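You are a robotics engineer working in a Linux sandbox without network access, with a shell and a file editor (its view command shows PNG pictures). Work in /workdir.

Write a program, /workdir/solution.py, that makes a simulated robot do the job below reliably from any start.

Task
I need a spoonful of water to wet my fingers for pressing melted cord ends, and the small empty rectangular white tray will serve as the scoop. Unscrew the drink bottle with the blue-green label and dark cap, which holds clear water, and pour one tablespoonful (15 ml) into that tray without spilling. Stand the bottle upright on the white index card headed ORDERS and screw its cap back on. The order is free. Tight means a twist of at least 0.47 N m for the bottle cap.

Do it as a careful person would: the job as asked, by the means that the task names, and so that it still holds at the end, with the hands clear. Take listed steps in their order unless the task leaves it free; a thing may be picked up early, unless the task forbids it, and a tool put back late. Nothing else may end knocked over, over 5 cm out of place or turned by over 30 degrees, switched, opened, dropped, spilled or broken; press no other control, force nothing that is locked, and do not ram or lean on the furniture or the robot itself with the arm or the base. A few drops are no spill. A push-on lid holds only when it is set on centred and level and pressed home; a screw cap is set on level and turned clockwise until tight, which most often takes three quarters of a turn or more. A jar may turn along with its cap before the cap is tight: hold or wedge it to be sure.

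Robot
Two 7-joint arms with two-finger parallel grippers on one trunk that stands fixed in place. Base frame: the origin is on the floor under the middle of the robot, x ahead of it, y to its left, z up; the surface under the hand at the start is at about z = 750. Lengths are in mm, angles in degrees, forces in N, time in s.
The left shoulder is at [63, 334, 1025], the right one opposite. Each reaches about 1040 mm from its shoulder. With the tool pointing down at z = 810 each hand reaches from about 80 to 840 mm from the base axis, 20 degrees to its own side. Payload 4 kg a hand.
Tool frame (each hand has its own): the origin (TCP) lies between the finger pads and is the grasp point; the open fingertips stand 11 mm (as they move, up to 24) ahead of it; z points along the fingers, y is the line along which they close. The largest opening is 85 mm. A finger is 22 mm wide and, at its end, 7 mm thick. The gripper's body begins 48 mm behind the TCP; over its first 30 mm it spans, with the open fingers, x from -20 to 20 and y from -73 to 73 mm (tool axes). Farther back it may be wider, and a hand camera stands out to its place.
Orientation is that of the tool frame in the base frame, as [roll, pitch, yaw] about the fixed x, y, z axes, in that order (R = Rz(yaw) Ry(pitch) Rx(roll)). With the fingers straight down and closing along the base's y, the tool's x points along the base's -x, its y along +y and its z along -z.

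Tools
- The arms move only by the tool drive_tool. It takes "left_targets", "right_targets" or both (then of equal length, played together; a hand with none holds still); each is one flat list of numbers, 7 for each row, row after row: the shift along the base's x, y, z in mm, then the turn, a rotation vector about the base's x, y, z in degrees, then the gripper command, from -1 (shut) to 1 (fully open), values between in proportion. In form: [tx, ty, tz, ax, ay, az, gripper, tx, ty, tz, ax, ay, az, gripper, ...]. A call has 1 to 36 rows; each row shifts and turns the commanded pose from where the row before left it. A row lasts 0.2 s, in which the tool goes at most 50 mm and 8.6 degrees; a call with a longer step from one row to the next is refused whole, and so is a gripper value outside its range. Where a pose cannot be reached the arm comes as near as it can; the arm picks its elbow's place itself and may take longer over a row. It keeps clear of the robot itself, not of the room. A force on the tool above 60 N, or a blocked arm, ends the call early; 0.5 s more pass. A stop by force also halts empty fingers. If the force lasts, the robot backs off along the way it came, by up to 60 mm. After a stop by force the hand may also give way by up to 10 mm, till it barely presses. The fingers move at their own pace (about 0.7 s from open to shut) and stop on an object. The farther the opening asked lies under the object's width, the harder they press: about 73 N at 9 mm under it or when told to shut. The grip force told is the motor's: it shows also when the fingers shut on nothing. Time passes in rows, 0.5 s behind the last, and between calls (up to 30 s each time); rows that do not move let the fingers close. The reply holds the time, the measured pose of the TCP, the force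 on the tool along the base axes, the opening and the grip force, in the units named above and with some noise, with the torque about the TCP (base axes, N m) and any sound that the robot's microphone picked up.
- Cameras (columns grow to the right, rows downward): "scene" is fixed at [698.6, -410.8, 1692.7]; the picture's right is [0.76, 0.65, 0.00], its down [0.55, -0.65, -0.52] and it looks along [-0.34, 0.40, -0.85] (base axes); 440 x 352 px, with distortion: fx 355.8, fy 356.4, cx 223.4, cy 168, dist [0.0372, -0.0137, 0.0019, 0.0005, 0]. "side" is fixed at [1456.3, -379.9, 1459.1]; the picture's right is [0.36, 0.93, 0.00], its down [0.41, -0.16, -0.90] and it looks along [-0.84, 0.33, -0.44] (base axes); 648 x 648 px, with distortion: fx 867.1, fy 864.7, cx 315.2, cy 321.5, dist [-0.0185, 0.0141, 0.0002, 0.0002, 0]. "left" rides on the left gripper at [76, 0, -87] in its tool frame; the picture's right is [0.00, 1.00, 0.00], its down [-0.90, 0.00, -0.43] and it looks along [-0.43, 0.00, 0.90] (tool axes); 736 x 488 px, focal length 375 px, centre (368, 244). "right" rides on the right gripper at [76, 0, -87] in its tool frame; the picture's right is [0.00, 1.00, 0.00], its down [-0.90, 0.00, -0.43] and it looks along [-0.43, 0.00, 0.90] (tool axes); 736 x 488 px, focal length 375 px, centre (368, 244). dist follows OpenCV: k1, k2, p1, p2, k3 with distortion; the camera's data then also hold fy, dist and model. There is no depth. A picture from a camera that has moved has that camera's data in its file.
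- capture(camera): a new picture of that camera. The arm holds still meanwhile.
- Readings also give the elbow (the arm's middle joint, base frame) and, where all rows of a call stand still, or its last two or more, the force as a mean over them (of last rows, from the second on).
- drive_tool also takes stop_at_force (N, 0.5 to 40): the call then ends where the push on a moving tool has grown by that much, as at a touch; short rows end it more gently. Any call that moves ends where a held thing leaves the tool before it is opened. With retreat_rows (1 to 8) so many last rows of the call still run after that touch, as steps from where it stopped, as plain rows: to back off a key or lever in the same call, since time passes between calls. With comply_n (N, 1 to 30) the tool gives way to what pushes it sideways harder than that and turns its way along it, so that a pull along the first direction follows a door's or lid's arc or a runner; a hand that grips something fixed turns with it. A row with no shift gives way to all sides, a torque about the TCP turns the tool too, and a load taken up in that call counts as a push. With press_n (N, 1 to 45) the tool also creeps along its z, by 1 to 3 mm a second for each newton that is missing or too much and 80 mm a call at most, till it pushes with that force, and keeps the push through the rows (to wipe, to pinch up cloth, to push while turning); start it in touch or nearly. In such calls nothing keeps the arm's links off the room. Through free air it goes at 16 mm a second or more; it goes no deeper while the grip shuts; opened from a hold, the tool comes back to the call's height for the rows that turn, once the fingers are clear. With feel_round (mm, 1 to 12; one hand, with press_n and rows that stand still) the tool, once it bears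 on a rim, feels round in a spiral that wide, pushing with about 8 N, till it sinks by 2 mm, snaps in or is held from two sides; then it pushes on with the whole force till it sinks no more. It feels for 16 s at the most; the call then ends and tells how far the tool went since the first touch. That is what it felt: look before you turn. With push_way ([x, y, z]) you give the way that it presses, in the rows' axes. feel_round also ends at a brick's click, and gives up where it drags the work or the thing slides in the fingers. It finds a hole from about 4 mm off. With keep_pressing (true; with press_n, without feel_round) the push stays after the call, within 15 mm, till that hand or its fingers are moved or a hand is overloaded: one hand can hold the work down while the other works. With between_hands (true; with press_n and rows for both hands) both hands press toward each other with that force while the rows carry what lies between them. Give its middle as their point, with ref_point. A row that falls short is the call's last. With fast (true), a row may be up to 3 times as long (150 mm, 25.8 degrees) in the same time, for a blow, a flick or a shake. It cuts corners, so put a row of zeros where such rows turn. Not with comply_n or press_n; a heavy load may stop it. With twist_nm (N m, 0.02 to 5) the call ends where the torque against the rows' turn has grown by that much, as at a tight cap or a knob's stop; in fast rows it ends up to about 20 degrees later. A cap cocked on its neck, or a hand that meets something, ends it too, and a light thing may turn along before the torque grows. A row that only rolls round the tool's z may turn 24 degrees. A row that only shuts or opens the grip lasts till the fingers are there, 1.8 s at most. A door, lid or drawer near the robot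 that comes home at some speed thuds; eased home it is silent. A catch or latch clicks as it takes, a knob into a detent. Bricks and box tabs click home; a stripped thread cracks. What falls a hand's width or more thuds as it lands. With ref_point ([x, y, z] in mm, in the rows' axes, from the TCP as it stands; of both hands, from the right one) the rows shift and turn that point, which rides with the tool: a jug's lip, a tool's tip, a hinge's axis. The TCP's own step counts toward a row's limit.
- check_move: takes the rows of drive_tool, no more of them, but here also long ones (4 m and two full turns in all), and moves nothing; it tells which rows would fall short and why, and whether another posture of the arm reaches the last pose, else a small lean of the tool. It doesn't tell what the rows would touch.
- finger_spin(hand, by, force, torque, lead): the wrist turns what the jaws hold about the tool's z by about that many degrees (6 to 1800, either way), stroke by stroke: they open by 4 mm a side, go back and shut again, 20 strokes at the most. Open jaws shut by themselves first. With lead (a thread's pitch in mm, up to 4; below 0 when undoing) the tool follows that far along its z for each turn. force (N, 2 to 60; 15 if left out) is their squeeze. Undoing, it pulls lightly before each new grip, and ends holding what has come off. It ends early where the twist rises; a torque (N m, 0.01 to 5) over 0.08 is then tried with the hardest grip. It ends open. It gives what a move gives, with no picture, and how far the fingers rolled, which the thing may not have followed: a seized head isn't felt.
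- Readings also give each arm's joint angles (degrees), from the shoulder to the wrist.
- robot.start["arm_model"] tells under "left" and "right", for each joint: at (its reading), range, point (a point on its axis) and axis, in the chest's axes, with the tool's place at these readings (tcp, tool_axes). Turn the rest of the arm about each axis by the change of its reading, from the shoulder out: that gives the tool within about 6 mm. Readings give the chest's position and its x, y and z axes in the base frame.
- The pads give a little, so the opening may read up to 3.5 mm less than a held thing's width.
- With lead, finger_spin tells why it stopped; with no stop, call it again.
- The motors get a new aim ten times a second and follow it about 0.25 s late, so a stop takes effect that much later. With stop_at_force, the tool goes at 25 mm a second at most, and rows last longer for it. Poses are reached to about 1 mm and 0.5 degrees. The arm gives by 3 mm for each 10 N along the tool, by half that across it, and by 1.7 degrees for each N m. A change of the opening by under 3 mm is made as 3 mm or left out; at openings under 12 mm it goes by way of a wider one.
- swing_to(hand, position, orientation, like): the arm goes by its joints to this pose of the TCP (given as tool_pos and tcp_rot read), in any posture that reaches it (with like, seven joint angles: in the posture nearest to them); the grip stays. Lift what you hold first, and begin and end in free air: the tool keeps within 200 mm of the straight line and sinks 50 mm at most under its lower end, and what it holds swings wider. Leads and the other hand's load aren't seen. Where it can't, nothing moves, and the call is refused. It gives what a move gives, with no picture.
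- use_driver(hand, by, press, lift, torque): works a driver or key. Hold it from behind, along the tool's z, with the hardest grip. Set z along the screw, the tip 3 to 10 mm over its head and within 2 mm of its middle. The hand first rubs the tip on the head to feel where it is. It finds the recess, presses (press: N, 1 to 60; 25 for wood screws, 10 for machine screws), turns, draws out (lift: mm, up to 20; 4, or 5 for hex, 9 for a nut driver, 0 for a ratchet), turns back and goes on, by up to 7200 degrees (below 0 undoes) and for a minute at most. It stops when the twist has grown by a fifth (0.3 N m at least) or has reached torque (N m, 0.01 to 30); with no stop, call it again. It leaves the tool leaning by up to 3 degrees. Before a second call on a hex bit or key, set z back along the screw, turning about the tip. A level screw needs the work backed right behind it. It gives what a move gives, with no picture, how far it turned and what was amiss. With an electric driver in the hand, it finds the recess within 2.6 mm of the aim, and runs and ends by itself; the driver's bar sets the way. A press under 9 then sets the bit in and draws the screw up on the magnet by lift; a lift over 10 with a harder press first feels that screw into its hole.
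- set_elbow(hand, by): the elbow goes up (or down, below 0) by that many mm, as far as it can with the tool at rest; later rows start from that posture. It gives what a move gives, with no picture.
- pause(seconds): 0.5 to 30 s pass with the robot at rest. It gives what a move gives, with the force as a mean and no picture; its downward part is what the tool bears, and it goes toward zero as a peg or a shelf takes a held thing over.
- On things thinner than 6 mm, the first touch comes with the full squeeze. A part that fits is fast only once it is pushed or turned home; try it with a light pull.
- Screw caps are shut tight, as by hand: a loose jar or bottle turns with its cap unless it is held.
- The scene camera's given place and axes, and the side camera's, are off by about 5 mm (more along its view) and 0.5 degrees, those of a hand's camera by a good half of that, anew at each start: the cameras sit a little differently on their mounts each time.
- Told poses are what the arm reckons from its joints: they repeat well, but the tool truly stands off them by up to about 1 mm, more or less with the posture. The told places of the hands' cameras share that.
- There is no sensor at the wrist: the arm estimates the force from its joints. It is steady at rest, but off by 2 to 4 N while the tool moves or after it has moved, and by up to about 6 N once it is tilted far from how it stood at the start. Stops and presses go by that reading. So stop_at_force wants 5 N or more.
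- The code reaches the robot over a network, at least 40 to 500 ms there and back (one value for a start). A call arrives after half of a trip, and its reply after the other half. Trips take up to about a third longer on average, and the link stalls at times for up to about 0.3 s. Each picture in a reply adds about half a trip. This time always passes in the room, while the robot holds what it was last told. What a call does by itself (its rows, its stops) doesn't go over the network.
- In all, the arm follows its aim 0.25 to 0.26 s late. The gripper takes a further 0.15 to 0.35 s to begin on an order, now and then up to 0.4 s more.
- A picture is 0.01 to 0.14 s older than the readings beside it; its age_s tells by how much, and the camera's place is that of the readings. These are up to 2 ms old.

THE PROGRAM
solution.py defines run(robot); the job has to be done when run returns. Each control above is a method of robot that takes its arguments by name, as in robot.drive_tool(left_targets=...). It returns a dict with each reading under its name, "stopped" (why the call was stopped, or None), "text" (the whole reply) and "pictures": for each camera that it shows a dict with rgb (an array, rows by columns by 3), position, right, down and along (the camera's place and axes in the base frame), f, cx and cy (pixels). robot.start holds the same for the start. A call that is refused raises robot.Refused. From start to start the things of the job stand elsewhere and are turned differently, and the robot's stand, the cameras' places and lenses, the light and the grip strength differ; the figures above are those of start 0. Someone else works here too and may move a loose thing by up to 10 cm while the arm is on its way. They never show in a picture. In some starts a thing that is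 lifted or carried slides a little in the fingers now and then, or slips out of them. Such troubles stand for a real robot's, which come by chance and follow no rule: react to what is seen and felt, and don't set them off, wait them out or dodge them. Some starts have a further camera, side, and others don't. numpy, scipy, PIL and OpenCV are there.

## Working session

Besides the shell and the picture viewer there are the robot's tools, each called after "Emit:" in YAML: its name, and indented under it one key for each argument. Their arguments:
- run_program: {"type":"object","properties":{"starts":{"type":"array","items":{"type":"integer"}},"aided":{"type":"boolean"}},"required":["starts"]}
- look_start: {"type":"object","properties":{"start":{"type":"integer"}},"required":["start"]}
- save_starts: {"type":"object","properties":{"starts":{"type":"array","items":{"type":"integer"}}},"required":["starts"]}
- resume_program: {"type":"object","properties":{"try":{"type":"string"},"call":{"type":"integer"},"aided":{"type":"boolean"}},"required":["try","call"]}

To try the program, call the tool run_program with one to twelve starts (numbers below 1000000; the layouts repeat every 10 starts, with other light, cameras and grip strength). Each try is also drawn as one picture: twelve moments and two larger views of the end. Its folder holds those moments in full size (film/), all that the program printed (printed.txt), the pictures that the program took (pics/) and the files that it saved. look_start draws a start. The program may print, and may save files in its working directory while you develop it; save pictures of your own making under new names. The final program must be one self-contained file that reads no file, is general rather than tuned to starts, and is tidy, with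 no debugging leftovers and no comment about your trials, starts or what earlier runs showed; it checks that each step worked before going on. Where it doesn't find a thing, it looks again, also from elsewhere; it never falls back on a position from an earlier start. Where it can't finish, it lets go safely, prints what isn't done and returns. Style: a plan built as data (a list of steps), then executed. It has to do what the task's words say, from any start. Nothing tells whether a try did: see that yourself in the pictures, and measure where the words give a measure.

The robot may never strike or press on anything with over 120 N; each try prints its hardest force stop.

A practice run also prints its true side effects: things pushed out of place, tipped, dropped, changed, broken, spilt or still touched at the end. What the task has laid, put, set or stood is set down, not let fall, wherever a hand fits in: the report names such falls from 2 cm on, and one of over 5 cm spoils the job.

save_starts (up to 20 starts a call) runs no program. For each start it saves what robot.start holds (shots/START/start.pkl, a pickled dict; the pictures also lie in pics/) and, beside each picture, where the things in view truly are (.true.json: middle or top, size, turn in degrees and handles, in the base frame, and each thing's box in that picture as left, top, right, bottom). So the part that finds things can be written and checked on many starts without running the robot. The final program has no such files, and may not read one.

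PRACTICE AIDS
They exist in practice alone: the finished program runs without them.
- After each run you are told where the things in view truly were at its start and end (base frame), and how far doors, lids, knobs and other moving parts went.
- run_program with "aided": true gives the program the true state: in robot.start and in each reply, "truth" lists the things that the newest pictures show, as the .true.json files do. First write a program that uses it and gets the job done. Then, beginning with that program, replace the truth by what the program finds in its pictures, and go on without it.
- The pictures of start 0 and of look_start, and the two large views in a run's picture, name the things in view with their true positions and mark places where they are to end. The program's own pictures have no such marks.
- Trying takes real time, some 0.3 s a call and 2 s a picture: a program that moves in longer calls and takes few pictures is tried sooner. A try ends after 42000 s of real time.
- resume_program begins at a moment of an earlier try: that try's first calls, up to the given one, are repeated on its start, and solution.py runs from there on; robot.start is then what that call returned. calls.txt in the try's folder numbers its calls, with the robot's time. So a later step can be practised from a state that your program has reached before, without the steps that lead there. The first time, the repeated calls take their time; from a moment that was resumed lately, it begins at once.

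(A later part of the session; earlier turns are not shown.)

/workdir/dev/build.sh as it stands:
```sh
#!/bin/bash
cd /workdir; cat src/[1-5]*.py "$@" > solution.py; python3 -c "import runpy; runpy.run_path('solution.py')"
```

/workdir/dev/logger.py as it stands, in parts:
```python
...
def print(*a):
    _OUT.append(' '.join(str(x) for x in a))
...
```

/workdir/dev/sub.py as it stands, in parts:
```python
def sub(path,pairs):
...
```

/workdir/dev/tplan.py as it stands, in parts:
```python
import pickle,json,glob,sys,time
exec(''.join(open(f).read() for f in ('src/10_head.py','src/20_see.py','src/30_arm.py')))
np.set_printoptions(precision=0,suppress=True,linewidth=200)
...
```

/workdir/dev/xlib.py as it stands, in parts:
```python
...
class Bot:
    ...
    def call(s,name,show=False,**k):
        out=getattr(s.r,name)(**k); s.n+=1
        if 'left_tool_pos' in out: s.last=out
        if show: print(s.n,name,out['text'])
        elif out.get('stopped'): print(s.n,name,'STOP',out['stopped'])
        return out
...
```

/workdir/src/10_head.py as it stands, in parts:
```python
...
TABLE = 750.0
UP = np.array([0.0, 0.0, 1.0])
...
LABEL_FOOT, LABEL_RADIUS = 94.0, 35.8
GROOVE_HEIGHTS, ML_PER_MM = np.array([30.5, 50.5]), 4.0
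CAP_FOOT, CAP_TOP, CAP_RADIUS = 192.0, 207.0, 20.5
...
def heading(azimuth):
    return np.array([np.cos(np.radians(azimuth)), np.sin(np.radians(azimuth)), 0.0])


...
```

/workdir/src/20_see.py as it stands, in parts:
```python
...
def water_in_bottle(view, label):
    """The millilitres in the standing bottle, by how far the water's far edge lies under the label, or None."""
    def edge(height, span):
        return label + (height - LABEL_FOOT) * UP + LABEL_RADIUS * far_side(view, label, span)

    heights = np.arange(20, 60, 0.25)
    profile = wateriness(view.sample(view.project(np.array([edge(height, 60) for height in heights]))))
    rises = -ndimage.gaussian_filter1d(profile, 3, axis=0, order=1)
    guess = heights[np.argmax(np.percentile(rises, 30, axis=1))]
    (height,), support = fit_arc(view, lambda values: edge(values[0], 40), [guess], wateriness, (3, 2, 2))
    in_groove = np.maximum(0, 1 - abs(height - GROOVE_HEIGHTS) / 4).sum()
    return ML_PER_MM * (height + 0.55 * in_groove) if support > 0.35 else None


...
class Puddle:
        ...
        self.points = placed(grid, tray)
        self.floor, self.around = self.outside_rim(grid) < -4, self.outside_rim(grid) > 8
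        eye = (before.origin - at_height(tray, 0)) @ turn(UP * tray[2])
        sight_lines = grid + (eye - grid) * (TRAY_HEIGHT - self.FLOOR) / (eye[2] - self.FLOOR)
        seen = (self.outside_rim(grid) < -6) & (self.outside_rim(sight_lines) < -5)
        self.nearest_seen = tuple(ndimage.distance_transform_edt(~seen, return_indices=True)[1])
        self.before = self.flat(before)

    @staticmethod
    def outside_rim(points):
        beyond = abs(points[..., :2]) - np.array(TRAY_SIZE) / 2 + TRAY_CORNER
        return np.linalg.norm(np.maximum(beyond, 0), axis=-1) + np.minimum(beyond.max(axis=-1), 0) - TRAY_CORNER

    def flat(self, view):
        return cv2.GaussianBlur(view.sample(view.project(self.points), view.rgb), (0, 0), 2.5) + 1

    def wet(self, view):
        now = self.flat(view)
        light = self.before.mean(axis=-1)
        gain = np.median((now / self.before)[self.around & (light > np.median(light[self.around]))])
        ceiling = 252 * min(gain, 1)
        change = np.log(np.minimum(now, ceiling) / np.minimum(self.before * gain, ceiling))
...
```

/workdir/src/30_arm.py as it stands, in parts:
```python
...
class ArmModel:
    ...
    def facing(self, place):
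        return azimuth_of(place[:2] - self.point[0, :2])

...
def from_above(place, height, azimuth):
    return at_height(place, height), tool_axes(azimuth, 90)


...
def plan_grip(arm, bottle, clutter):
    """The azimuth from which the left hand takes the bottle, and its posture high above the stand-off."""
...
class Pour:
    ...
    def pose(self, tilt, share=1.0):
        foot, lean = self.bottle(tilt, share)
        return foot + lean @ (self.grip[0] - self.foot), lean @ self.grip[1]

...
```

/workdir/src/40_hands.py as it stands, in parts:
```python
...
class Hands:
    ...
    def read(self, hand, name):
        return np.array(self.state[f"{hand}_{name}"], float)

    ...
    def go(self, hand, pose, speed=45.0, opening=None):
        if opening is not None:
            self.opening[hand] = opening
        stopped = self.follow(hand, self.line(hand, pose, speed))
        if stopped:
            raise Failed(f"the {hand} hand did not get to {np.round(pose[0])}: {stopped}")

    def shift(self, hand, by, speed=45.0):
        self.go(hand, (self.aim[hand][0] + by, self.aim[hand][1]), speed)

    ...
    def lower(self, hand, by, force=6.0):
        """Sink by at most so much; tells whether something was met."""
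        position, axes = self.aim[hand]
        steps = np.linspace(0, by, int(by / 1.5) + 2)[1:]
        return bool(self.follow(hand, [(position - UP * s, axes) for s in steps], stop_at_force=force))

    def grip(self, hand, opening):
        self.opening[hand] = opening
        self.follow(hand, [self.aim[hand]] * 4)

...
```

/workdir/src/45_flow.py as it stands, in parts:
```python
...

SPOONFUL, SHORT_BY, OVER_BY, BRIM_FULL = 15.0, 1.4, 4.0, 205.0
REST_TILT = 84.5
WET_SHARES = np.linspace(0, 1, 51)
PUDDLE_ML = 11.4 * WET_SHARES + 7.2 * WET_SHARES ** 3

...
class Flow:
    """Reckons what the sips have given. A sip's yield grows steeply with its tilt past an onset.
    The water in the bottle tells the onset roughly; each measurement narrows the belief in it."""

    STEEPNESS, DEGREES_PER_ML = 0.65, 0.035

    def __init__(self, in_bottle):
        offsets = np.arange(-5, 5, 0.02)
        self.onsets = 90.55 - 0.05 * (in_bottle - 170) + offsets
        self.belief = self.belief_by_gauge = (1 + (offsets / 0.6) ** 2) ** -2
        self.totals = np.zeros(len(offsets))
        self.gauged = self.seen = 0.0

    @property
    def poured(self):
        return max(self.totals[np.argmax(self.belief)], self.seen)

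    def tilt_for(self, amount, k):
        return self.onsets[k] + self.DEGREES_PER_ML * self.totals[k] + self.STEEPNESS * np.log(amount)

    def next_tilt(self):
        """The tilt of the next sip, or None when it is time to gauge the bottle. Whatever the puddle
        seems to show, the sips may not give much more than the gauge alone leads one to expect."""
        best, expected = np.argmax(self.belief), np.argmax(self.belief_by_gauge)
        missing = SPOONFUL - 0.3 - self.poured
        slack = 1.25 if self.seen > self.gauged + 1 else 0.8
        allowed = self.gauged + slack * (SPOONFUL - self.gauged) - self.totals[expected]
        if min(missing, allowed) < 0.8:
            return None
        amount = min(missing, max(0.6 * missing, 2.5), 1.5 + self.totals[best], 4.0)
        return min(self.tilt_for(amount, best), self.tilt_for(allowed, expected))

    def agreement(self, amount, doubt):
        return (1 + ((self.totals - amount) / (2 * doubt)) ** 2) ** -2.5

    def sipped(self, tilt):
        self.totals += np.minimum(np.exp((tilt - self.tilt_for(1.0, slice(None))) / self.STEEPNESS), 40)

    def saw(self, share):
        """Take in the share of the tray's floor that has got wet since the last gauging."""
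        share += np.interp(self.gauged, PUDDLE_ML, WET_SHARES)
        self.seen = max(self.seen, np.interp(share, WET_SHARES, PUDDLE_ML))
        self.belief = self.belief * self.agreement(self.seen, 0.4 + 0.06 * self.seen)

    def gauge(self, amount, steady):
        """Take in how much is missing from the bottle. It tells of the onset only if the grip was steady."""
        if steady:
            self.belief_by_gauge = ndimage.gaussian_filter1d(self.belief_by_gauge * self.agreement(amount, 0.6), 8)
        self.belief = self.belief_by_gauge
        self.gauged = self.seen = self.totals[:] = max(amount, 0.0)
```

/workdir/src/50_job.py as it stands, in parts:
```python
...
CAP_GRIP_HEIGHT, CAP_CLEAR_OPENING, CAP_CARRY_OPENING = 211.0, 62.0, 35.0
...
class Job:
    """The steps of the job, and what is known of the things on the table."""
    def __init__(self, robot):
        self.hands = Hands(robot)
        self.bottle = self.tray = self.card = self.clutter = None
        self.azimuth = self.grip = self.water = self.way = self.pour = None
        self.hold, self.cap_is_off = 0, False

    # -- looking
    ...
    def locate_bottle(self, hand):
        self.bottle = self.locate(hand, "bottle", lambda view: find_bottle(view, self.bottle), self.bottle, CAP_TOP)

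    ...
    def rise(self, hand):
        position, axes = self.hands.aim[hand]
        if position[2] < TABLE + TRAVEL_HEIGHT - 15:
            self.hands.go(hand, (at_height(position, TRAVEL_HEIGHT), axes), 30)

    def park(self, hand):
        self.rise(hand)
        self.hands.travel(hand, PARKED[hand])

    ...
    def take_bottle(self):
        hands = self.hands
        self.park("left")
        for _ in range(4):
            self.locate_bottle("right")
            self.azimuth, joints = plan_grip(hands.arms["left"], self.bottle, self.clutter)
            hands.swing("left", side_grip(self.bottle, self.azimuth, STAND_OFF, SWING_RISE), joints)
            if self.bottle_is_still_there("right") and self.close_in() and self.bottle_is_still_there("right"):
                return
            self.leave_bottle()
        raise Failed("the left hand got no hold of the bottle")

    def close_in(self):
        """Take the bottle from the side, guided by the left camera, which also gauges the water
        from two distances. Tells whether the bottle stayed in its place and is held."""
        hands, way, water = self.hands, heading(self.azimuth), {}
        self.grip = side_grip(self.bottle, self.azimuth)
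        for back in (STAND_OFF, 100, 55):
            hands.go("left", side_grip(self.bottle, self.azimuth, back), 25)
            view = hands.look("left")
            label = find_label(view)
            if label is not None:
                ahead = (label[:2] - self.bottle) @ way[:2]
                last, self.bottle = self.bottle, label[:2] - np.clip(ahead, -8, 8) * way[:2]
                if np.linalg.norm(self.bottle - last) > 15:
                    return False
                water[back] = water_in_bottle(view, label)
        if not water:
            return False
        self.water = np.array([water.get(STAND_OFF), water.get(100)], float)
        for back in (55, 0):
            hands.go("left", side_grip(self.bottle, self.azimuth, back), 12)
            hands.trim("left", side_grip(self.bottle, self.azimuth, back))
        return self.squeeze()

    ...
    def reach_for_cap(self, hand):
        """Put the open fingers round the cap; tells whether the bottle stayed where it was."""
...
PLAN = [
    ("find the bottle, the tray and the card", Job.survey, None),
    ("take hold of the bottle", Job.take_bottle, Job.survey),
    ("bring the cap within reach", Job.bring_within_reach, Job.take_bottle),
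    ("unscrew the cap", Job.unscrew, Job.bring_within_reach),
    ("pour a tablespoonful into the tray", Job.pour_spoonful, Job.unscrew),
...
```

```bash
cd /workdir && python3 - <<'EOF'
import sys; sys.path.insert(0,'dev')
from sub import sub
sub('src/10_head.py',[("np.array([30.5, 50.5]), 4.0","np.array([30.5, 50.5]), 4.15")])
sub('src/20_see.py',[("height + 0.55 * in_groove","height + 0.9 * in_groove")])
sub('src/45_flow.py',[
("15.0, 1.4, 4.0, 205.0","15.0, 1.4, 4.0, 215.0"),
("11.4 * WET_SHARES + 7.2 *","11.0 * WET_SHARES + 8.0 *"),
("""The water in the bottle tells the onset roughly; each measurement narrows the belief in it.\"\"\"""",
 """The water in the bottle tells the onset roughly, each grip shifts it a little, and each
    measurement narrows the belief in it.\"\"\""""),
("= 0.65, 0.035","= 0.6, 0.035"),
("90.55 - 0.05 * (in_bottle - 170) + offsets","89.9 - 0.047 * (in_bottle - 189) + offsets"),
("""        self.belief = self.belief_by_gauge = (1 + (offsets / 0.6) ** 2) ** -2
""","""        self.belief_by_gauge = (1 + (offsets / 0.25) ** 2) ** -1.5
        self.belief = self.for_any_grip(self.belief_by_gauge)
"""),
("""    @property
    def poured""","""    @staticmethod
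    def for_any_grip(weights):
        return ndimage.gaussian_filter1d(weights, 10)

    @property
    def poured"""),
("missing = SPOONFUL - 0.3 - self.poured","missing = SPOONFUL - self.poured"),
("slack = 1.25 if self.seen > self.gauged + 1 else 0.8","slack = 1.25 if self.seen > self.gauged + 1 else 0.9"),
("""            self.belief_by_gauge = ndimage.gaussian_filter1d(self.belief_by_gauge * self.agreement(amount, 0.6), 8)
        self.belief = self.belief_by_gauge
""","""            self.belief_by_gauge *= self.for_any_grip(self.agreement(amount, 0.5))
        self.belief = self.for_any_grip(self.belief_by_gauge)
"""),
])
sub('src/50_job.py',[
("        self.hold, self.cap_is_off = 0, False\n","        self.hold, self.label_errors, self.cap_is_off = 0, {}, False\n"),
("""            self.azimuth, joints = plan_grip(hands.arms["left"], self.bottle, self.clutter)
""","""            self.azimuth, joints = plan_grip(hands.arms["left"], self.bottle, self.clutter)
            self.label_errors.clear()
"""),
("""        from two distances. Tells whether the bottle stayed in its place and is held.\"\"\"""",
 """        from two distances. Its error along the way is learnt while the cap still shows the true place.
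        Tells whether the bottle stayed in its place and is held.\"\"\""""),
("""                ahead = (label[:2] - self.bottle) @ way[:2]
                last, self.bottle = self.bottle, label[:2] - np.clip(ahead, -8, 8) * way[:2]
""","""                error = self.label_errors.setdefault(back, np.clip((label[:2] - self.bottle) @ way, -8, 8))
                last, self.bottle = self.bottle, label[:2] - error * way
"""),
("heading(self.azimuth), {}","heading(self.azimuth)[:2], {}"),
])
EOF
cat > tmp/sim.py <<'EOF'
exec(open('src/10_head.py').read()); exec(open('src/45_flow.py').read())
rng=np.random.default_rng(0)
def one(off=0.12,gain=1,bias=0):
    on=89.9+bias+rng.normal(0,off); f=Flow(189+rng.normal(0,1)); V=0; film=np.exp(rng.normal(0,0.08)); n=0; lb=rng.normal(0,0.5)
    for r in range(7):
        o=on+rng.normal(0,0.2); s0=np.interp(V/film,PUDDLE_ML,WET_SHARES)
        while (t:=f.next_tilt()) is not None:
            f.sipped(t); n+=1; V+=min(np.exp((t-o-0.035*V)/0.6+rng.normal(0,0.15)),20)
            f.saw(gain*max(0,np.interp(V/film*np.exp(rng.normal(0,0.08)),PUDDLE_ML,WET_SHARES)-s0+abs(rng.normal(0,0.02))+0.35*(V>11 and rng.random()<0.2)))
        f.gauge(V+lb+rng.normal(0,0.3),True)
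        if f.gauged>SPOONFUL-SHORT_BY: break
    return V,r+1,n
for k in ((0.12,1),(0.8,1),(0.12,0),(0.12,0.5),(0.12,1.5),(0.12,1,1.5),(0.12,1,-1.5)):
    R=np.array([one(*k) for _ in range(1000)]); print(k,np.percentile(R[:,0],[0.5,5,50,95,99.5]).round(1),np.bincount(R[:,1].astype(int))[1:],R[:,2].mean().round(1))
EOF
python3 tmp/sim.py
cat > dev/carry_exp.py <<'EOF'

def _exp(self):
    H=self.hands
    def tr(tag):
        r=H.call('capture',camera='left'); T={t['name']:t for t in r['truth'] if 'centre' in t and t['centre'][0]<800}; P=H.pose('left')
        if 'sports drink bottle' not in T: return print(tag,'unseen')
        b=T['sports drink bottle']; c=T.get('bottle cap',b)
        print(tag,'t%.0f'%H.state['t'],'body',np.round((np.array(b['centre'])-P[0])@P[1]),'cap',np.round((np.array(c['centre'])-P[0])@P[1]),'tilt',b['tilt'],'w%.1f/%.0f'%(H.read('left','width'),H.read('left','gripper_force')))
        return np.array(b['centre'][:2])
    self.park('right'); spots=[self.card[:2].copy(),np.array([470.,100.])]
    for k in range(10):
        self.locate_bottle('left'); to=spots[k%2]
        if not self.reach_for_cap('left'): print('moved'); continue
        H.grip('left',35 if k%4<2 else 0); H.shift('left',18*UP,10); tr('%d lifted'%k)
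        try: H.go('left',from_above(to,CAP_GRIP_HEIGHT+18,H.arms['left'].facing(to)),25)
        except Failed as e: print(e)
        tr('  carried'); H.lower('left',32); tr('  lowered'); H.grip('left',CAP_CLEAR_OPENING); tr('  opened'); self.rise('left'); b=tr('  risen')
        self.bottle=to if b is None else b
PLAN[:]=PLAN[:1]+[('exp',_exp,Job.survey)]
EOF
dev/build.sh dev/carry_exp.py dev/logger.py
```

```text
(0.12, 1) [12.8 13.4 14.9 16.8 18.9] [492 466  42] 5.5
(0.8, 1) [12.8 13.4 14.9 18.6 20.3] [381 383 200  34   2] 5.5
(0.12, 0) [13.  13.7 15.7 22.8 27.5] [504 391 102   3] 3.9
(0.12, 0.5) [13.5 14.3 18.9 28.  34.7] [875 117   8] 4.7
(0.12, 1.5) [12.8 13.4 14.8 17.3 19.6] [  0 297 597 104   2] 6.2
(0.12, 1, 1.5) [12.7 13.2 14.8 17.3 19.8] [  0 417 462 112   9] 8.3
(0.12, 1, -1.5) [13.3 14.2 18.6 20.  20.4] [893 107] 1.4
```

Emit:
run_program:
  starts: [77,51,73]
  aided: true

```text
start 77: the program ran to its end; ended at 364 s after 195 calls; force stops 0; side effects: none; picture: runs/012_start77/film.png
truly, at the start (base frame, mm): sports drink bottle middle [540.0, 141.0, 852.0], turned 52.0 degrees; bead tray middle [378.0, 26.0, 759.0], turned 139.0 degrees; index card middle [415.0, 443.0, 751.0], turned -133.0 degrees; bottle cap middle [540.0, 141.0, 950.0], turned 52.0 degrees
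truly, at the end (base frame, mm): sports drink bottle middle [472.0, 100.0, 852.0], turned 59.0 degrees; bead tray middle [378.0, 26.0, 759.0], turned 139.0 degrees; index card middle [412.0, 449.0, 751.0], turned -127.0 degrees; bottle cap middle [472.0, 100.0, 950.0], turned 59.0 degrees; shaker lid middle [677.0, 235.0, 831.0], turned -52.0 degrees; pepper dial middle [676.0, 236.0, 830.0], turned to 90.0 degrees (shut 0.0, open 90.0); shaker lid middle [706.0, 198.0, 831.0], turned -70.0 degrees; salt dial middle [707.0, 198.0, 830.0], turned to 0.0 degrees (shut 0.0, open 90.0); paracord middle [630.0, 153.0, 753.0]; pepper shaker middle [677.0, 235.0, 791.0], turned -52.0 degrees; salt shaker middle [706.0, 198.0, 791.0], turned -70.0 degrees; left sunglasses arm middle [746.0, 26.0, 773.0], turned to -0.0 degrees (shut 0.0, open 82.0); paracord offcut middle [571.0, -456.0, 752.0]; right sunglasses arm middle [761.0, -94.0, 773.0], turned to 0.0 degrees (shut 0.0, open 90.0)
truly, parts that move: pepper dial turns from 0 (shut) to 90 (open) degrees: 90 at the start, 90 to 90 on the way, 90 at the end; salt dial turns from 0 (shut) to 90 (open) degrees: 0 at the start, 0 to 0 on the way, 0 at the end; left sunglasses arm turns from 0 (shut) to 82 (open) degrees: -0 at the start, -0 to -0 on the way, -0 at the end; right sunglasses arm turns from 0 (shut) to 90 (open) degrees: 0 at the start, 0 to 0 on the way, 0 at the end

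start 51: the program ran to its end; ended at 308 s after 198 calls; force stops 0; side effects: none; picture: runs/012_start51/film.png
truly, at the start (base frame, mm): sports drink bottle middle [520.0, 50.0, 852.0], turned -57.0 degrees; bead tray middle [332.0, -115.0, 759.0], turned 159.0 degrees; index card middle [452.0, 343.0, 751.0], turned -115.0 degrees; bottle cap middle [520.0, 50.0, 950.0], turned -57.0 degrees; shaker lid middle [677.0, 135.0, 831.0], turned -52.0 degrees; shaker lid middle [706.0, 98.0, 831.0], turned -70.0 degrees; pepper dial middle [676.0, 136.0, 830.0], turned to 90.0 degrees (shut 0.0, open 90.0); salt dial middle [707.0, 98.0, 830.0], turned to 0.0 degrees (shut 0.0, open 90.0); paracord middle [630.0, 53.0, 753.0]
truly, at the end (base frame, mm): sports drink bottle middle [468.0, 102.0, 852.0], turned -61.0 degrees; bead tray middle [332.0, -115.0, 759.0], turned 159.0 degrees; index card middle [452.0, 343.0, 751.0], turned -115.0 degrees; bottle cap middle [468.0, 102.0, 950.0], turned -61.0 degrees; shaker lid middle [677.0, 135.0, 831.0], turned -52.0 degrees; pepper dial middle [676.0, 136.0, 830.0], turned to 90.0 degrees (shut 0.0, open 90.0); shaker lid middle [706.0, 98.0, 831.0], turned -70.0 degrees; salt dial middle [707.0, 98.0, 830.0], turned to 0.0 degrees (shut 0.0, open 90.0); pepper shaker middle [677.0, 135.0, 791.0], turned -52.0 degrees; paracord middle [630.0, 53.0, 753.0]; salt shaker middle [706.0, 98.0, 791.0], turned -70.0 degrees; left sunglasses arm middle [746.0, -74.0, 773.0], turned to -0.0 degrees (shut 0.0, open 82.0); paracord offcut middle [571.0, -556.0, 752.0]; paracord middle [653.0, -415.0, 753.0]
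truly, parts that move: pepper dial turns from 0 (shut) to 90 (open) degrees: 90 at the start, 90 to 90 on the way, 90 at the end; salt dial turns from 0 (shut) to 90 (open) degrees: 0 at the start, 0 to 0 on the way, 0 at the end; left sunglasses arm turns from 0 (shut) to 82 (open) degrees: -0 at the start, -0 to -0 on the way, -0 at the end; right sunglasses arm turns from 0 (shut) to 90 (open) degrees: 0 at the start, 0 to 0 on the way, 0 at the end; green plunger slides from 0 (shut) to 4 (open) mm: -0 at the start, -0 to -0 on the way, -0 at the end

start 73: the program ran to its end; ended at 300 s after 198 calls; force stops 0; side effects: none; picture: runs/012_start73/film.png
truly, at the start (base frame, mm): sports drink bottle middle [490.0, -19.0, 852.0], turned 40.0 degrees; bead tray middle [295.0, -270.0, 759.0], turned 64.0 degrees; index card middle [370.0, 280.0, 751.0], turned -89.0 degrees; bottle cap middle [490.0, -19.0, 950.0], turned 40.0 degrees; shaker lid middle [627.0, 185.0, 831.0], turned -52.0 degrees; pepper dial middle [626.0, 186.0, 830.0], turned to 90.0 degrees (shut 0.0, open 90.0); shaker lid middle [656.0, 148.0, 831.0], turned -70.0 degrees; salt dial middle [657.0, 148.0, 830.0], turned to 0.0 degrees (shut 0.0, open 90.0); paracord middle [603.0, -365.0, 753.0]; pepper shaker middle [627.0, 185.0, 791.0], turned -52.0 degrees; right sunglasses arm middle [711.0, -144.0, 773.0], turned to 0.0 degrees (shut 0.0, open 90.0); beaded sleeve middle [674.0, -301.0, 758.0], turned 130.0 degrees; lighter middle [679.0, -297.0, 758.0], turned 130.0 degrees; spark wheel middle [705.0, -272.0, 758.0], turned to 0.0 degrees (shut 0.0, open 360.0); salt shaker middle [656.0, 148.0, 791.0], turned -70.0 degrees; paracord middle [580.0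, 103.0, 753.0]
truly, at the end (base frame, mm): sports drink bottle middle [472.0, 97.0, 852.0], turned 55.0 degrees; bead tray middle [295.0, -270.0, 759.0], turned 64.0 degrees; index card middle [370.0, 280.0, 751.0], turned -89.0 degrees; bottle cap middle [472.0, 97.0, 950.0], turned 55.0 degrees; shaker lid middle [627.0, 185.0, 831.0], turned -52.0 degrees; pepper dial middle [626.0, 186.0, 830.0], turned to 90.0 degrees (shut 0.0, open 90.0); shaker lid middle [656.0, 148.0, 831.0], turned -70.0 degrees; salt dial middle [657.0, 148.0, 830.0], turned to 0.0 degrees (shut 0.0, open 90.0); paracord middle [580.0, 103.0, 753.0]; pepper shaker middle [627.0, 185.0, 791.0], turned -52.0 degrees; salt shaker middle [656.0, 148.0, 791.0], turned -70.0 degrees; left sunglasses arm middle [696.0, -24.0, 773.0], turned to -0.0 degrees (shut 0.0, open 82.0); paracord offcut middle [521.0, -506.0, 752.0]; paracord middle [603.0, -365.0, 753.0]; right sunglasses arm middle [711.0, -144.0, 773.0], turned to 0.0 degrees (shut 0.0, open 90.0); sunglasses middle [770.0, -74.0, 771.0], turned -82.0 degrees
truly, parts that move: pepper dial turns from 0 (shut) to 90 (open) degrees: 90 at the start, 90 to 90 on the way, 90 at the end; salt dial turns from 0 (shut) to 90 (open) degrees: 0 at the start, 0 to 0 on the way, 0 at the end; right sunglasses arm turns from 0 (shut) to 90 (open) degrees: 0 at the start, 0 to 0 on the way, 0 at the end; spark wheel turns from 0 (shut) to 360 (open) degrees: 0 at the start, 0 to 0 on the way, 0 at the end; left sunglasses arm turns from 0 (shut) to 82 (open) degrees: -0 at the start, -0 to -0 on the way, -0 at the end
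```

```bash
cd /workdir; for s in 77 51 73; do echo "== $s"; grep -v -E '^(reach_for|survey|_exp)' runs/012_start$s/out.txt | awk '{printf "%s |", $0} /risen/{print ""}' | sed -E 's/ t[0-9]+ body//g; s/cap \[[^]]*\] //g; s/\. / /g; s/\.\]/]/g; s/ +/ /g'; done
```

```text
== 77
0 lifted [ -1 -0 109] tilt 0 w40.5/29 |the left hand did not get to [417 443 979]: stopped in row 14 (left hand): the held thing left the tool; the commanded pose is now the measured one | carried [ 7 26 128] tilt 17 w35.1/0 | lowered [ 5 23 123] tilt 19 w34.3/0 | opened [ 6 33 123] tilt 12 w62.9/1 | risen [ 13 54 196] tilt 0 w62.4/0 |
1 lifted [ -1 0 109] tilt 0 w40.5/30 | carried [ -1 -0 109] tilt 1 w40.5/28 | lowered [ -0 0 108] tilt 1 w40.5/28 | opened [ -2 -0 109] tilt 0 w62.4/0 | risen [ -0 -1 198] tilt 0 w62.4/0 |
2 lifted [ -2 -0 109] tilt 0 w40.5/58 | carried [ -2 -1 108] tilt 0 w40.5/57 | lowered [ -2 -0 108] tilt 0 w40.5/58 | opened [ -1 -2 109] tilt 0 w62.1/0 | risen [ -2 -1 196] tilt 0 w62.1/0 |
3 lifted [ 1 -0 107] tilt 0 w40.5/58 | carried [ 0 -0 107] tilt 1 w40.5/59 | lowered [ 1 -1 107] tilt 1 w40.5/59 | opened [ 1 -2 107] tilt 0 w62.1/0 | risen [ 2 -2 198] tilt 0 w62.1/0 |
4 lifted [ -1 -0 109] tilt 0 w40.5/29 |the left hand did not get to [417 443 979]: stopped in row 9 (left hand): the held thing left the tool; the commanded pose is now the measured one | carried [ 20 46 131] tilt 0 w34.8/0 | lowered [20 46 98] tilt 0 w34.8/0 | opened [21 52 96] tilt 4 w62.1/0 | risen [ 19 44 198] tilt 0 w62.1/0 |
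5 lifted [ -1 -0 109] tilt 0 w40.8/28 |the left hand did not get to [470 100 979]: stopped in row 5 (left hand): the held thing left the tool; the commanded pose is now the measured one | carried [-11 -17 128] tilt 3 w35.1/0 | lowered [-12 -16 128] tilt 3 w35.1/0 | opened [-16 -22 129] tilt 0 w62.1/0 | risen [-15 -22 198] tilt 0 w62.1/0 |
6 lifted [ -1 0 109] tilt 0 w40.8/58 | carried [ -1 0 109] tilt 0 w40.8/58 | lowered [ -1 -0 109] tilt 0 w40.8/58 | opened [ -1 1 110] tilt 0 w62.4/0 | risen [ -0 -0 196] tilt 0 w62.4/0 |
7 lifted [ 1 1 107] tilt 0 w40.8/60 |the left hand did not get to [470 100 979]: stopped in row 5 (left hand): the held thing left the tool; the commanded pose is now the measured one | carried [ 3 -37 134] tilt 0 w0.0/44 | lowered [ 3 -37 101] tilt 0 w0.0/44 | opened [ 4 -51 98] tilt 8 w62.4/0 | risen [ 3 -36 195] tilt 0 w62.4/0 |
8 lifted [ 1 -1 107] tilt 0 w40.8/29 | carried [ 1 0 107] tilt 0 w40.8/28 | lowered [ 1 0 106] tilt 0 w40.8/29 | opened [ 2 -1 107] tilt 0 w62.9/0 | risen [ 2 -1 196] tilt 0 w62.9/0 |
9 lifted [ 1 0 107] tilt 0 w40.8/30 | carried [ 1 -0 107] tilt 0 w40.8/30 | lowered [ 2 0 107] tilt 0 w40.8/30 | opened [ 2 -1 107] tilt 0 w62.9/0 | risen [ 2 -1 198] tilt 0 w62.9/0 |
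== 51
0 lifted [ -3 1 109] tilt 0 w40.3/23 | carried [ -4 1 109] tilt 0 w40.3/23 | lowered [ -3 1 110] tilt 0 w40.3/23 | opened [ -5 18 108] tilt 4 w62.3/1 | risen [ -6 24 196] tilt 0 w62.3/0 |
1 lifted [ -1 1 107] tilt 0 w40.3/27 | carried [ -2 1 106] tilt 0 w40.3/27 | lowered [ -1 0 107] tilt 0 w40.3/27 | opened [ -2 1 107] tilt 0 w62.3/0 | risen [ -1 1 198] tilt 0 w62.3/0 |
2 lifted [ -3 1 109] tilt 0 w40.3/55 | carried [ -4 1 110] tilt 0 w40.3/55 | lowered [ -4 1 110] tilt 0 w40.3/55 | opened [ -6 25 107] tilt 9 w62.3/0 | risen [-17 61 197] tilt 4 w62.3/0 |
3 lifted [ 0 -5 107] tilt 3 w41.2/56 | carried [ 0 -5 108] tilt 3 w41.2/55 | lowered [ 0 -5 108] tilt 3 w41.2/56 | opened [ 2 -10 109] tilt 0 w62.3/0 | risen [ 2 -10 198] tilt 0 w62.3/0 |
4 lifted [ -3 -1 109] tilt 0 w40.3/27 | carried [ -3 -0 109] tilt 1 w40.3/27 | lowered [ -4 -1 110] tilt 1 w40.3/26 | opened [ -1 -23 107] tilt 8 w62.3/0 | risen [ -1 -49 197] tilt 0 w62.3/0 |
5 lifted [ -2 1 106] tilt 0 w40.3/27 | carried [ -1 1 106] tilt 0 w40.3/27 | lowered [ -1 1 107] tilt 0 w40.3/27 | opened [ -1 1 107] tilt 0 w62.3/0 | risen [ -0 1 198] tilt 0 w62.3/0 |
6 lifted [ -3 1 109] tilt 0 w40.3/55 | carried [ -4 0 109] tilt 0 w40.3/54 | lowered [ -3 0 110] tilt 0 w40.3/54 | opened [ -3 0 110] tilt 0 w62.1/0 | risen [ -3 0 196] tilt 0 w62.1/0 |
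7 lifted [ -2 0 107] tilt 0 w40.3/55 | carried [ -2 0 106] tilt 0 w40.3/55 | lowered [ -1 0 107] tilt 0 w40.3/55 | opened [ -1 0 107] tilt 0 w62.1/0 | risen [ -0 0 198] tilt 0 w62.1/0 |
8 lifted [ -3 1 109] tilt 0 w40.3/25 | carried [ -3 1 110] tilt 0 w40.3/24 | lowered [ -3 0 110] tilt 0 w40.3/25 | opened [ -2 -1 110] tilt 0 w62.3/0 | risen [ -3 0 196] tilt 0 w62.9/0 |
9 lifted [ -2 1 107] tilt 0 w40.3/28 | carried [ -2 -0 106] tilt 0 w40.3/28 | lowered [ -2 0 107] tilt 0 w40.3/27 | opened [ -2 -1 107] tilt 0 w62.3/0 | risen [ -2 -1 198] tilt 0 w62.3/0 |
== 73
0 lifted [ 1 0 109] tilt 0 w40.4/46 |the left hand did not get to [371 279 979]: stopped in row 7 (left hand): the held thing left the tool; the commanded pose is now the measured one | carried [ 36 28 131] tilt 0 w35.6/0 | lowered [36 28 98] tilt 0 w35.6/0 | opened [36 28 98] tilt 0 w62.4/0 | risen [ 35 27 198] tilt 0 w62.4/0 |
1 lifted [ -2 -0 109] tilt 0 w40.4/46 | carried [ -2 -0 108] tilt 0 w40.4/46 | lowered [ -2 0 109] tilt 0 w40.4/45 | opened [ -1 -0 109] tilt 0 w62.4/0 | risen [ -0 1 198] tilt 0 w62.4/0 |
2 lifted [ -1 -0 109] tilt 0 w40.4/74 | carried [ -0 -0 109] tilt 0 w40.4/73 | lowered [ -0 0 109] tilt 0 w40.4/73 | opened [ 1 -0 110] tilt 0 w62.0/0 | risen [ 1 -0 196] tilt 0 w62.0/0 |
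3 lifted [ 0 0 107] tilt 0 w40.4/76 | carried [ -0 -0 106] tilt 0 w40.4/76 | lowered [ 0 0 107] tilt 0 w40.4/76 | opened [ 0 0 107] tilt 0 w62.0/0 | risen [ 0 -0 198] tilt 0 w62.0/0 |
4 lifted [ -1 0 109] tilt 0 w40.4/46 | carried [ -2 -1 110] tilt 1 w40.4/45 | lowered [ -1 -0 109] tilt 1 w40.4/46 | opened [ -1 0 110] tilt 0 w62.4/0 | risen [ -1 1 196] tilt 0 w62.4/0 |
5 lifted [ 0 0 107] tilt 0 w40.4/46 | carried [ 0 -0 107] tilt 0 w40.4/46 | lowered [ 1 -1 107] tilt 0 w40.4/46 | opened [ 2 1 107] tilt 0 w62.4/0 | risen [ 1 -0 198] tilt 0 w62.4/0 |
6 lifted [ -2 0 109] tilt 0 w40.8/74 | carried [ -2 -1 109] tilt 0 w40.8/74 | lowered [ -2 -0 110] tilt 0 w40.8/74 | opened [ -1 -1 110] tilt 0 w62.0/0 | risen [ -1 -0 196] tilt 0 w62.0/0 |
7 lifted [ 1 0 107] tilt 0 w40.4/74 | carried [ 1 0 107] tilt 0 w40.4/73 | lowered [ 1 1 107] tilt 0 w40.4/74 | opened [ 2 1 107] tilt 0 w62.0/0 | risen [ 2 1 198] tilt 0 w62.0/0 |
8 lifted [ -2 -0 109] tilt 0 w40.8/45 | carried [ -2 0 110] tilt 0 w40.8/46 | lowered [ -3 -0 110] tilt 0 w40.8/46 | opened [ -1 -1 110] tilt 0 w62.4/0 | risen [ -1 -0 197] tilt 0 w62.4/0 |
9 lifted [ 2 0 108] tilt 0 w40.8/46 | carried [ 1 1 107] tilt 1 w40.8/46 | lowered [ 1 0 108] tilt 0 w40.8/46 | opened [ 3 1 108] tilt 0 w62.4/0 | risen [ 2 1 198] tilt 0 w62.4/0 |
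```

```bash
cd /workdir
cat > dev/carry_exp.py <<'EOF'

def _exp(self):
    H=self.hands
    def tr(tag):
        r=H.call('capture',camera='left'); T={t['name']:t for t in r['truth'] if 'centre' in t and t['centre'][0]<800}; P=H.pose('left')
        if 'sports drink bottle' not in T: return print(tag,'unseen')
        b=T['sports drink bottle']; c=T.get('index card',{'centre':[0,0,0],'tilt':0})
        print(tag,np.round((np.array(b['centre'])-P[0])@P[1]).astype(int),'T%d'%b['tilt'],'z%.1f'%(P[0][2]-TABLE) if tag=='low' else '','F%.0f'%H.read('left','wrist_force')[2] if tag=='low' else '','c%d/%d'%(c['centre'][2]-750,c['tilt']) if c['tilt'] else '')
        return np.array(b['centre'][:2])
    self.park('right'); spots=[self.card[:2].copy(),self.card[:2]+[20,-135]]
    self.locate_bottle('left')
    for k in range(40):
        to=spots[k%2]; var='ABCD'[k//2%4] if k%2==0 else '-'
        f=H.arms['left'].facing(self.bottle); H.go('left',from_above(self.bottle,CAP_TOP+42,f),30,CAP_CLEAR_OPENING); H.go('left',from_above(self.bottle,CAP_GRIP_HEIGHT,f),10)
        H.grip('left',35); H.shift('left',12*UP,10); print('\n',k,var)
        try:
            H.go('left',from_above(to,CAP_GRIP_HEIGHT+12,H.arms['left'].facing(to)),25 if var=='A' else 12)
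            if var=='D': H.go('left',from_above(to,CAP_GRIP_HEIGHT+2,H.arms['left'].facing(to)),4)
            else: H.lower('left',26)
            if var=='C': H.shift('left',-2*UP,3)
            if var!='-': tr('low')
        except Failed as e: print('SLIP'); tr('slip')
        if var in 'BC': H.grip('left',46); tr('ajar')
        H.grip('left',CAP_CLEAR_OPENING)
        if var!='-': tr('open')
        H.shift('left',45*UP,15); b=tr('up')
        if b is None or np.linalg.norm(b-to)>8: H.call('pause',seconds=2); b=tr('later')
        self.bottle=to if b is None else b
PLAN[:]=PLAN[:1]+[('exp',_exp,Job.survey)]
EOF
dev/build.sh dev/carry_exp.py dev/logger.py
```

```text
(no output)
```

Emit:
run_program:
  starts: [51,77]
  aided: true

```text
start 51: the program ran to its end; ended at 804 s after 444 calls; force stops 0; side effects: none; picture: runs/013_start51/film.png
truly, at the start (base frame, mm): sports drink bottle middle [520.0, 50.0, 852.0], turned -57.0 degrees; bead tray middle [332.0, -115.0, 759.0], turned 159.0 degrees; index card middle [452.0, 343.0, 751.0], turned -115.0 degrees; bottle cap middle [520.0, 50.0, 950.0], turned -57.0 degrees; shaker lid middle [677.0, 135.0, 831.0], turned -52.0 degrees; shaker lid middle [706.0, 98.0, 831.0], turned -70.0 degrees; pepper dial middle [676.0, 136.0, 830.0], turned to 90.0 degrees (shut 0.0, open 90.0); salt dial middle [707.0, 98.0, 830.0], turned to 0.0 degrees (shut 0.0, open 90.0); paracord middle [630.0, 53.0, 753.0]
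truly, at the end (base frame, mm): sports drink bottle middle [471.0, 207.0, 852.0], turned -42.0 degrees; bead tray middle [332.0, -115.0, 759.0], turned 159.0 degrees; index card middle [452.0, 343.0, 751.0], turned -115.0 degrees; bottle cap middle [471.0, 207.0, 950.0], turned -42.0 degrees; shaker lid middle [677.0, 135.0, 831.0], turned -52.0 degrees; pepper dial middle [676.0, 136.0, 830.0], turned to 90.0 degrees (shut 0.0, open 90.0); pepper shaker middle [677.0, 135.0, 791.0], turned -52.0 degrees; shaker lid middle [706.0, 98.0, 831.0], turned -70.0 degrees; salt dial middle [707.0, 98.0, 830.0], turned to 0.0 degrees (shut 0.0, open 90.0); paracord middle [630.0, 53.0, 753.0]; salt shaker middle [706.0, 98.0, 791.0], turned -70.0 degrees; paracord offcut middle [566.0, 426.0, 752.0]; paracord offcut middle [571.0, -556.0, 752.0]; paracord middle [653.0, -415.0, 753.0]
truly, parts that move: pepper dial turns from 0 (shut) to 90 (open) degrees: 90 at the start, 90 to 90 on the way, 90 at the end; salt dial turns from 0 (shut) to 90 (open) degrees: 0 at the start, 0 to 0 on the way, 0 at the end; left sunglasses arm turns from 0 (shut) to 82 (open) degrees: -0 at the start, -0 to -0 on the way, -0 at the end; right sunglasses arm turns from 0 (shut) to 90 (open) degrees: 0 at the start, 0 to 0 on the way, 0 at the end; green plunger slides from 0 (shut) to 4 (open) mm: -0 at the start, -0 to -0 on the way, -0 at the end

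start 77: the program ran to its end; ended at 944 s after 446 calls; force stops 0; side effects: order card was pushed out of place; picture: runs/013_start77/film.png
truly, at the start (base frame, mm): sports drink bottle middle [540.0, 141.0, 852.0], turned 52.0 degrees; bead tray middle [378.0, 26.0, 759.0], turned 139.0 degrees; index card middle [415.0, 443.0, 751.0], turned -133.0 degrees; bottle cap middle [540.0, 141.0, 950.0], turned 52.0 degrees
truly, at the end (base frame, mm): sports drink bottle middle [439.0, 312.0, 853.0], turned 74.0 degrees; bead tray middle [378.0, 26.0, 759.0], turned 139.0 degrees; index card middle [433.0, 375.0, 753.0], turned -145.0 degrees; bottle cap middle [441.0, 308.0, 951.0], turned 74.0 degrees; shaker lid middle [677.0, 235.0, 831.0], turned -52.0 degrees; pepper dial middle [676.0, 236.0, 830.0], turned to 90.0 degrees (shut 0.0, open 90.0); pepper shaker middle [677.0, 235.0, 791.0], turned -52.0 degrees; shaker lid middle [706.0, 198.0, 831.0], turned -70.0 degrees; salt dial middle [707.0, 198.0, 830.0], turned to 0.0 degrees (shut 0.0, open 90.0); paracord middle [630.0, 153.0, 753.0]; paracord offcut middle [566.0, 526.0, 752.0]; salt shaker middle [706.0, 198.0, 791.0], turned -70.0 degrees; paracord offcut middle [571.0, -456.0, 752.0]
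truly, parts that move: pepper dial turns from 0 (shut) to 90 (open) degrees: 90 at the start, 90 to 90 on the way, 90 at the end; salt dial turns from 0 (shut) to 90 (open) degrees: 0 at the start, 0 to 0 on the way, 0 at the end; left sunglasses arm turns from 0 (shut) to 82 (open) degrees: -0 at the start, -0 to -0 on the way, -0 at the end; right sunglasses arm turns from 0 (shut) to 90 (open) degrees: 0 at the start, 0 to 0 on the way, 0 at the end
```

```bash
cd /workdir; for s in 51 77; do echo "== $s"; grep -v -E '^(reach_for|survey|_exp)' runs/013_start$s/out.txt | awk '/^$/{print "";next}{printf "%s |", $0}' | sed -E 's/ +/ /g; s/\[ /[/g' | awk '!(/^ [0-9]+ - \|up \[[^]]*\] T0 \|$/)'; done
```

```text
== 51

 0 A |low [-1 1 109] T0 z213.4 F-2 |open [-1 1 109] T0 |up [-1 2 154] T0 |
 2 B |low [-1 0 109] T0 z213.4 F-2 |ajar [-1 -1 109] T0 |open [-1 -1 109] T0 |up [-1 -1 154] T0 |
 4 C |low [-1 1 109] T0 z213.5 F3 |ajar [0 1 109] T0 |open [0 1 109] T0 |up [0 0 152] T0 |
 6 D |low [-1 0 109] T0 z213.3 F0 |open [-1 -1 109] T0 |up [-1 0 154] T0 |
 8 A |low [0 0 109] T0 z213.1 F-1 |open [1 0 109] T0 |up [1 0 154] T0 |
 10 B |low [-1 1 109] T0 z212.6 F-2 |ajar [0 1 109] T0 |open [0 1 109] T0 |up [-1 1 154] T0 |
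 12 C |low [0 1 109] T0 z213.2 F3 |ajar [0 0 109] T0 |open [0 0 109] T0 |up [0 1 153] T0 |
 14 D |low [1 1 109] T0 z213.2 F-1 |open [0 0 109] T0 |up [0 0 153] T0 |
 16 A |low [-1 0 109] T0 z213.0 F-1 |open [0 -1 109] T0 |up [0 0 154] T0 |
 18 B |low [-1 0 109] T0 z213.3 F-3 |ajar [0 -2 109] T0 |open [0 -2 109] T0 |up [-1 -1 154] T0 |
 20 C |low [0 0 109] T0 z213.4 F2 |ajar [-1 2 109] T0 |open [-1 2 109] T0 |up [-1 2 152] T0 |
 22 D |low [0 0 109] T0 z213.3 F0 |open [0 0 108] T0 |up [0 0 154] T0 |
 24 A |low [-1 1 109] T0 z213.1 F-2 |open [0 0 109] T0 |up [-1 0 154] T0 |
 26 B |low [-1 0 109] T0 z213.3 F-3 |ajar [0 0 110] T0 |open [0 0 110] T0 |up [0 0 155] T0 |
 28 C |low [0 0 109] T0 z213.3 F3 |ajar [0 0 109] T0 |open [0 0 109] T0 |up [0 0 153] T0 |
 30 D |low [1 1 109] T0 z212.9 F-1 |open [0 1 109] T0 |up [-1 1 154] T0 |
 32 A |low [-1 0 109] T0 z213.1 F-2 |open [-1 0 109] T0 |up [0 1 154] T0 |
 34 B |low [0 0 109] T0 z213.0 F-1 |ajar [0 0 109] T0 |open [0 0 109] T0 |up [-1 0 154] T0 |
 36 C |low [0 1 109] T0 z213.5 F3 |ajar [0 0 110] T0 |open [0 0 110] T0 |up [-1 0 152] T0 |
 38 D |low [0 0 109] T0 z213.2 F-2 |open [1 -1 108] T0 |up [0 -1 154] T0 |
== 77

 0 A |low [-1 0 109] T0 z213.0 F-1 |open [0 -1 109] T0 |up [0 0 154] T0 |
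 2 B |low [0 0 109] T0 z212.6 F-1 |ajar [-1 1 109] T0 |open [-1 1 109] T0 |up [0 1 154] T0 |
 4 C |low [1 -1 109] T0 z213.2 F1 |ajar [1 -1 109] T0 |open [1 -1 109] T0 |up [1 -1 152] T0 |
 6 D |low [1 0 109] T0 z213.1 F-1 |open [1 -1 109] T0 |up [2 -1 153] T0 |
 8 A |low [1 0 108] T0 z213.4 F-3 |open [0 0 109] T0 |up [1 0 154] T0 |
 10 B |low [0 0 108] T0 z213.1 F-2 |ajar [1 0 109] T0 |open [1 0 109] T0 |up [2 1 154] T0 |
 12 C |low [0 0 109] T0 z213.0 F2 |ajar [-1 1 109] T0 |open [-1 1 109] T0 |up [0 1 152] T0 |
 14 D |low [0 -1 109] T0 z212.9 F-0 |open [1 0 109] T0 |up [1 0 154] T0 |
 16 A |low [1 -1 108] T0 z213.4 F-2 |open [1 -2 110] T0 |up [2 -2 155] T0 |
 18 B |low [0 0 108] T0 z213.4 F-3 |ajar [1 -2 109] T0 |open [1 -2 110] T0 |up [1 -2 154] T0 |
 20 C |low [-1 0 109] T0 z213.1 F4 |ajar [-1 0 109] T0 |open [-1 0 109] T0 |up [0 0 152] T0 |
 22 D |low [0 1 109] T0 z213.0 F-2 |open [0 1 109] T0 |up [0 1 153] T0 |
 24 A |low [1 1 108] T0 z212.4 F-2 |open [1 1 108] T0 |up [1 1 153] T0 |
 26 B |low [-1 0 110] T0 z213.6 F-2 |ajar [0 2 110] T0 |open [0 2 110] T0 |up [0 2 155] T0 |
 28 C |low [-1 1 109] T0 z213.1 F2 |ajar [-1 1 109] T0 |open [-1 1 109] T0 |up [-1 0 152] T0 |
 29 - |up [1 -6 164] T1 c9/14 |
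 30 D |low [1 -1 108] T1 z212.7 F-3 |open [-3 -7 110] T2 c2/3 |up [-3 -7 154] T3 c2/3 |later [-3 -7 154] T3 c2/3 |
 32 A |low [1 0 109] T0 z213.0 F-1 |open [-1 -5 110] T3 c3/3 |up [0 -5 155] T3 c3/3 |
 34 B |low [1 0 109] T0 z213.1 F-3 |ajar [-1 -1 109] T1 c2/1 |open [-1 -4 110] T3 c3/3 |up [-1 -4 155] T3 c3/3 |
 36 C |low [0 -1 109] T0 z212.7 F0 |ajar [-1 -2 109] T1 c1/1 |open [-2 -6 110] T3 c3/3 |up [-2 -6 153] T3 c3/3 |
 38 D |low [-1 0 109] T0 z213.2 F-1 |open [-2 -4 109] T3 c3/3 |up [-2 -4 154] T3 c3/3 |
 39 - |up [2 -3 165] T3 c3/3 |
```

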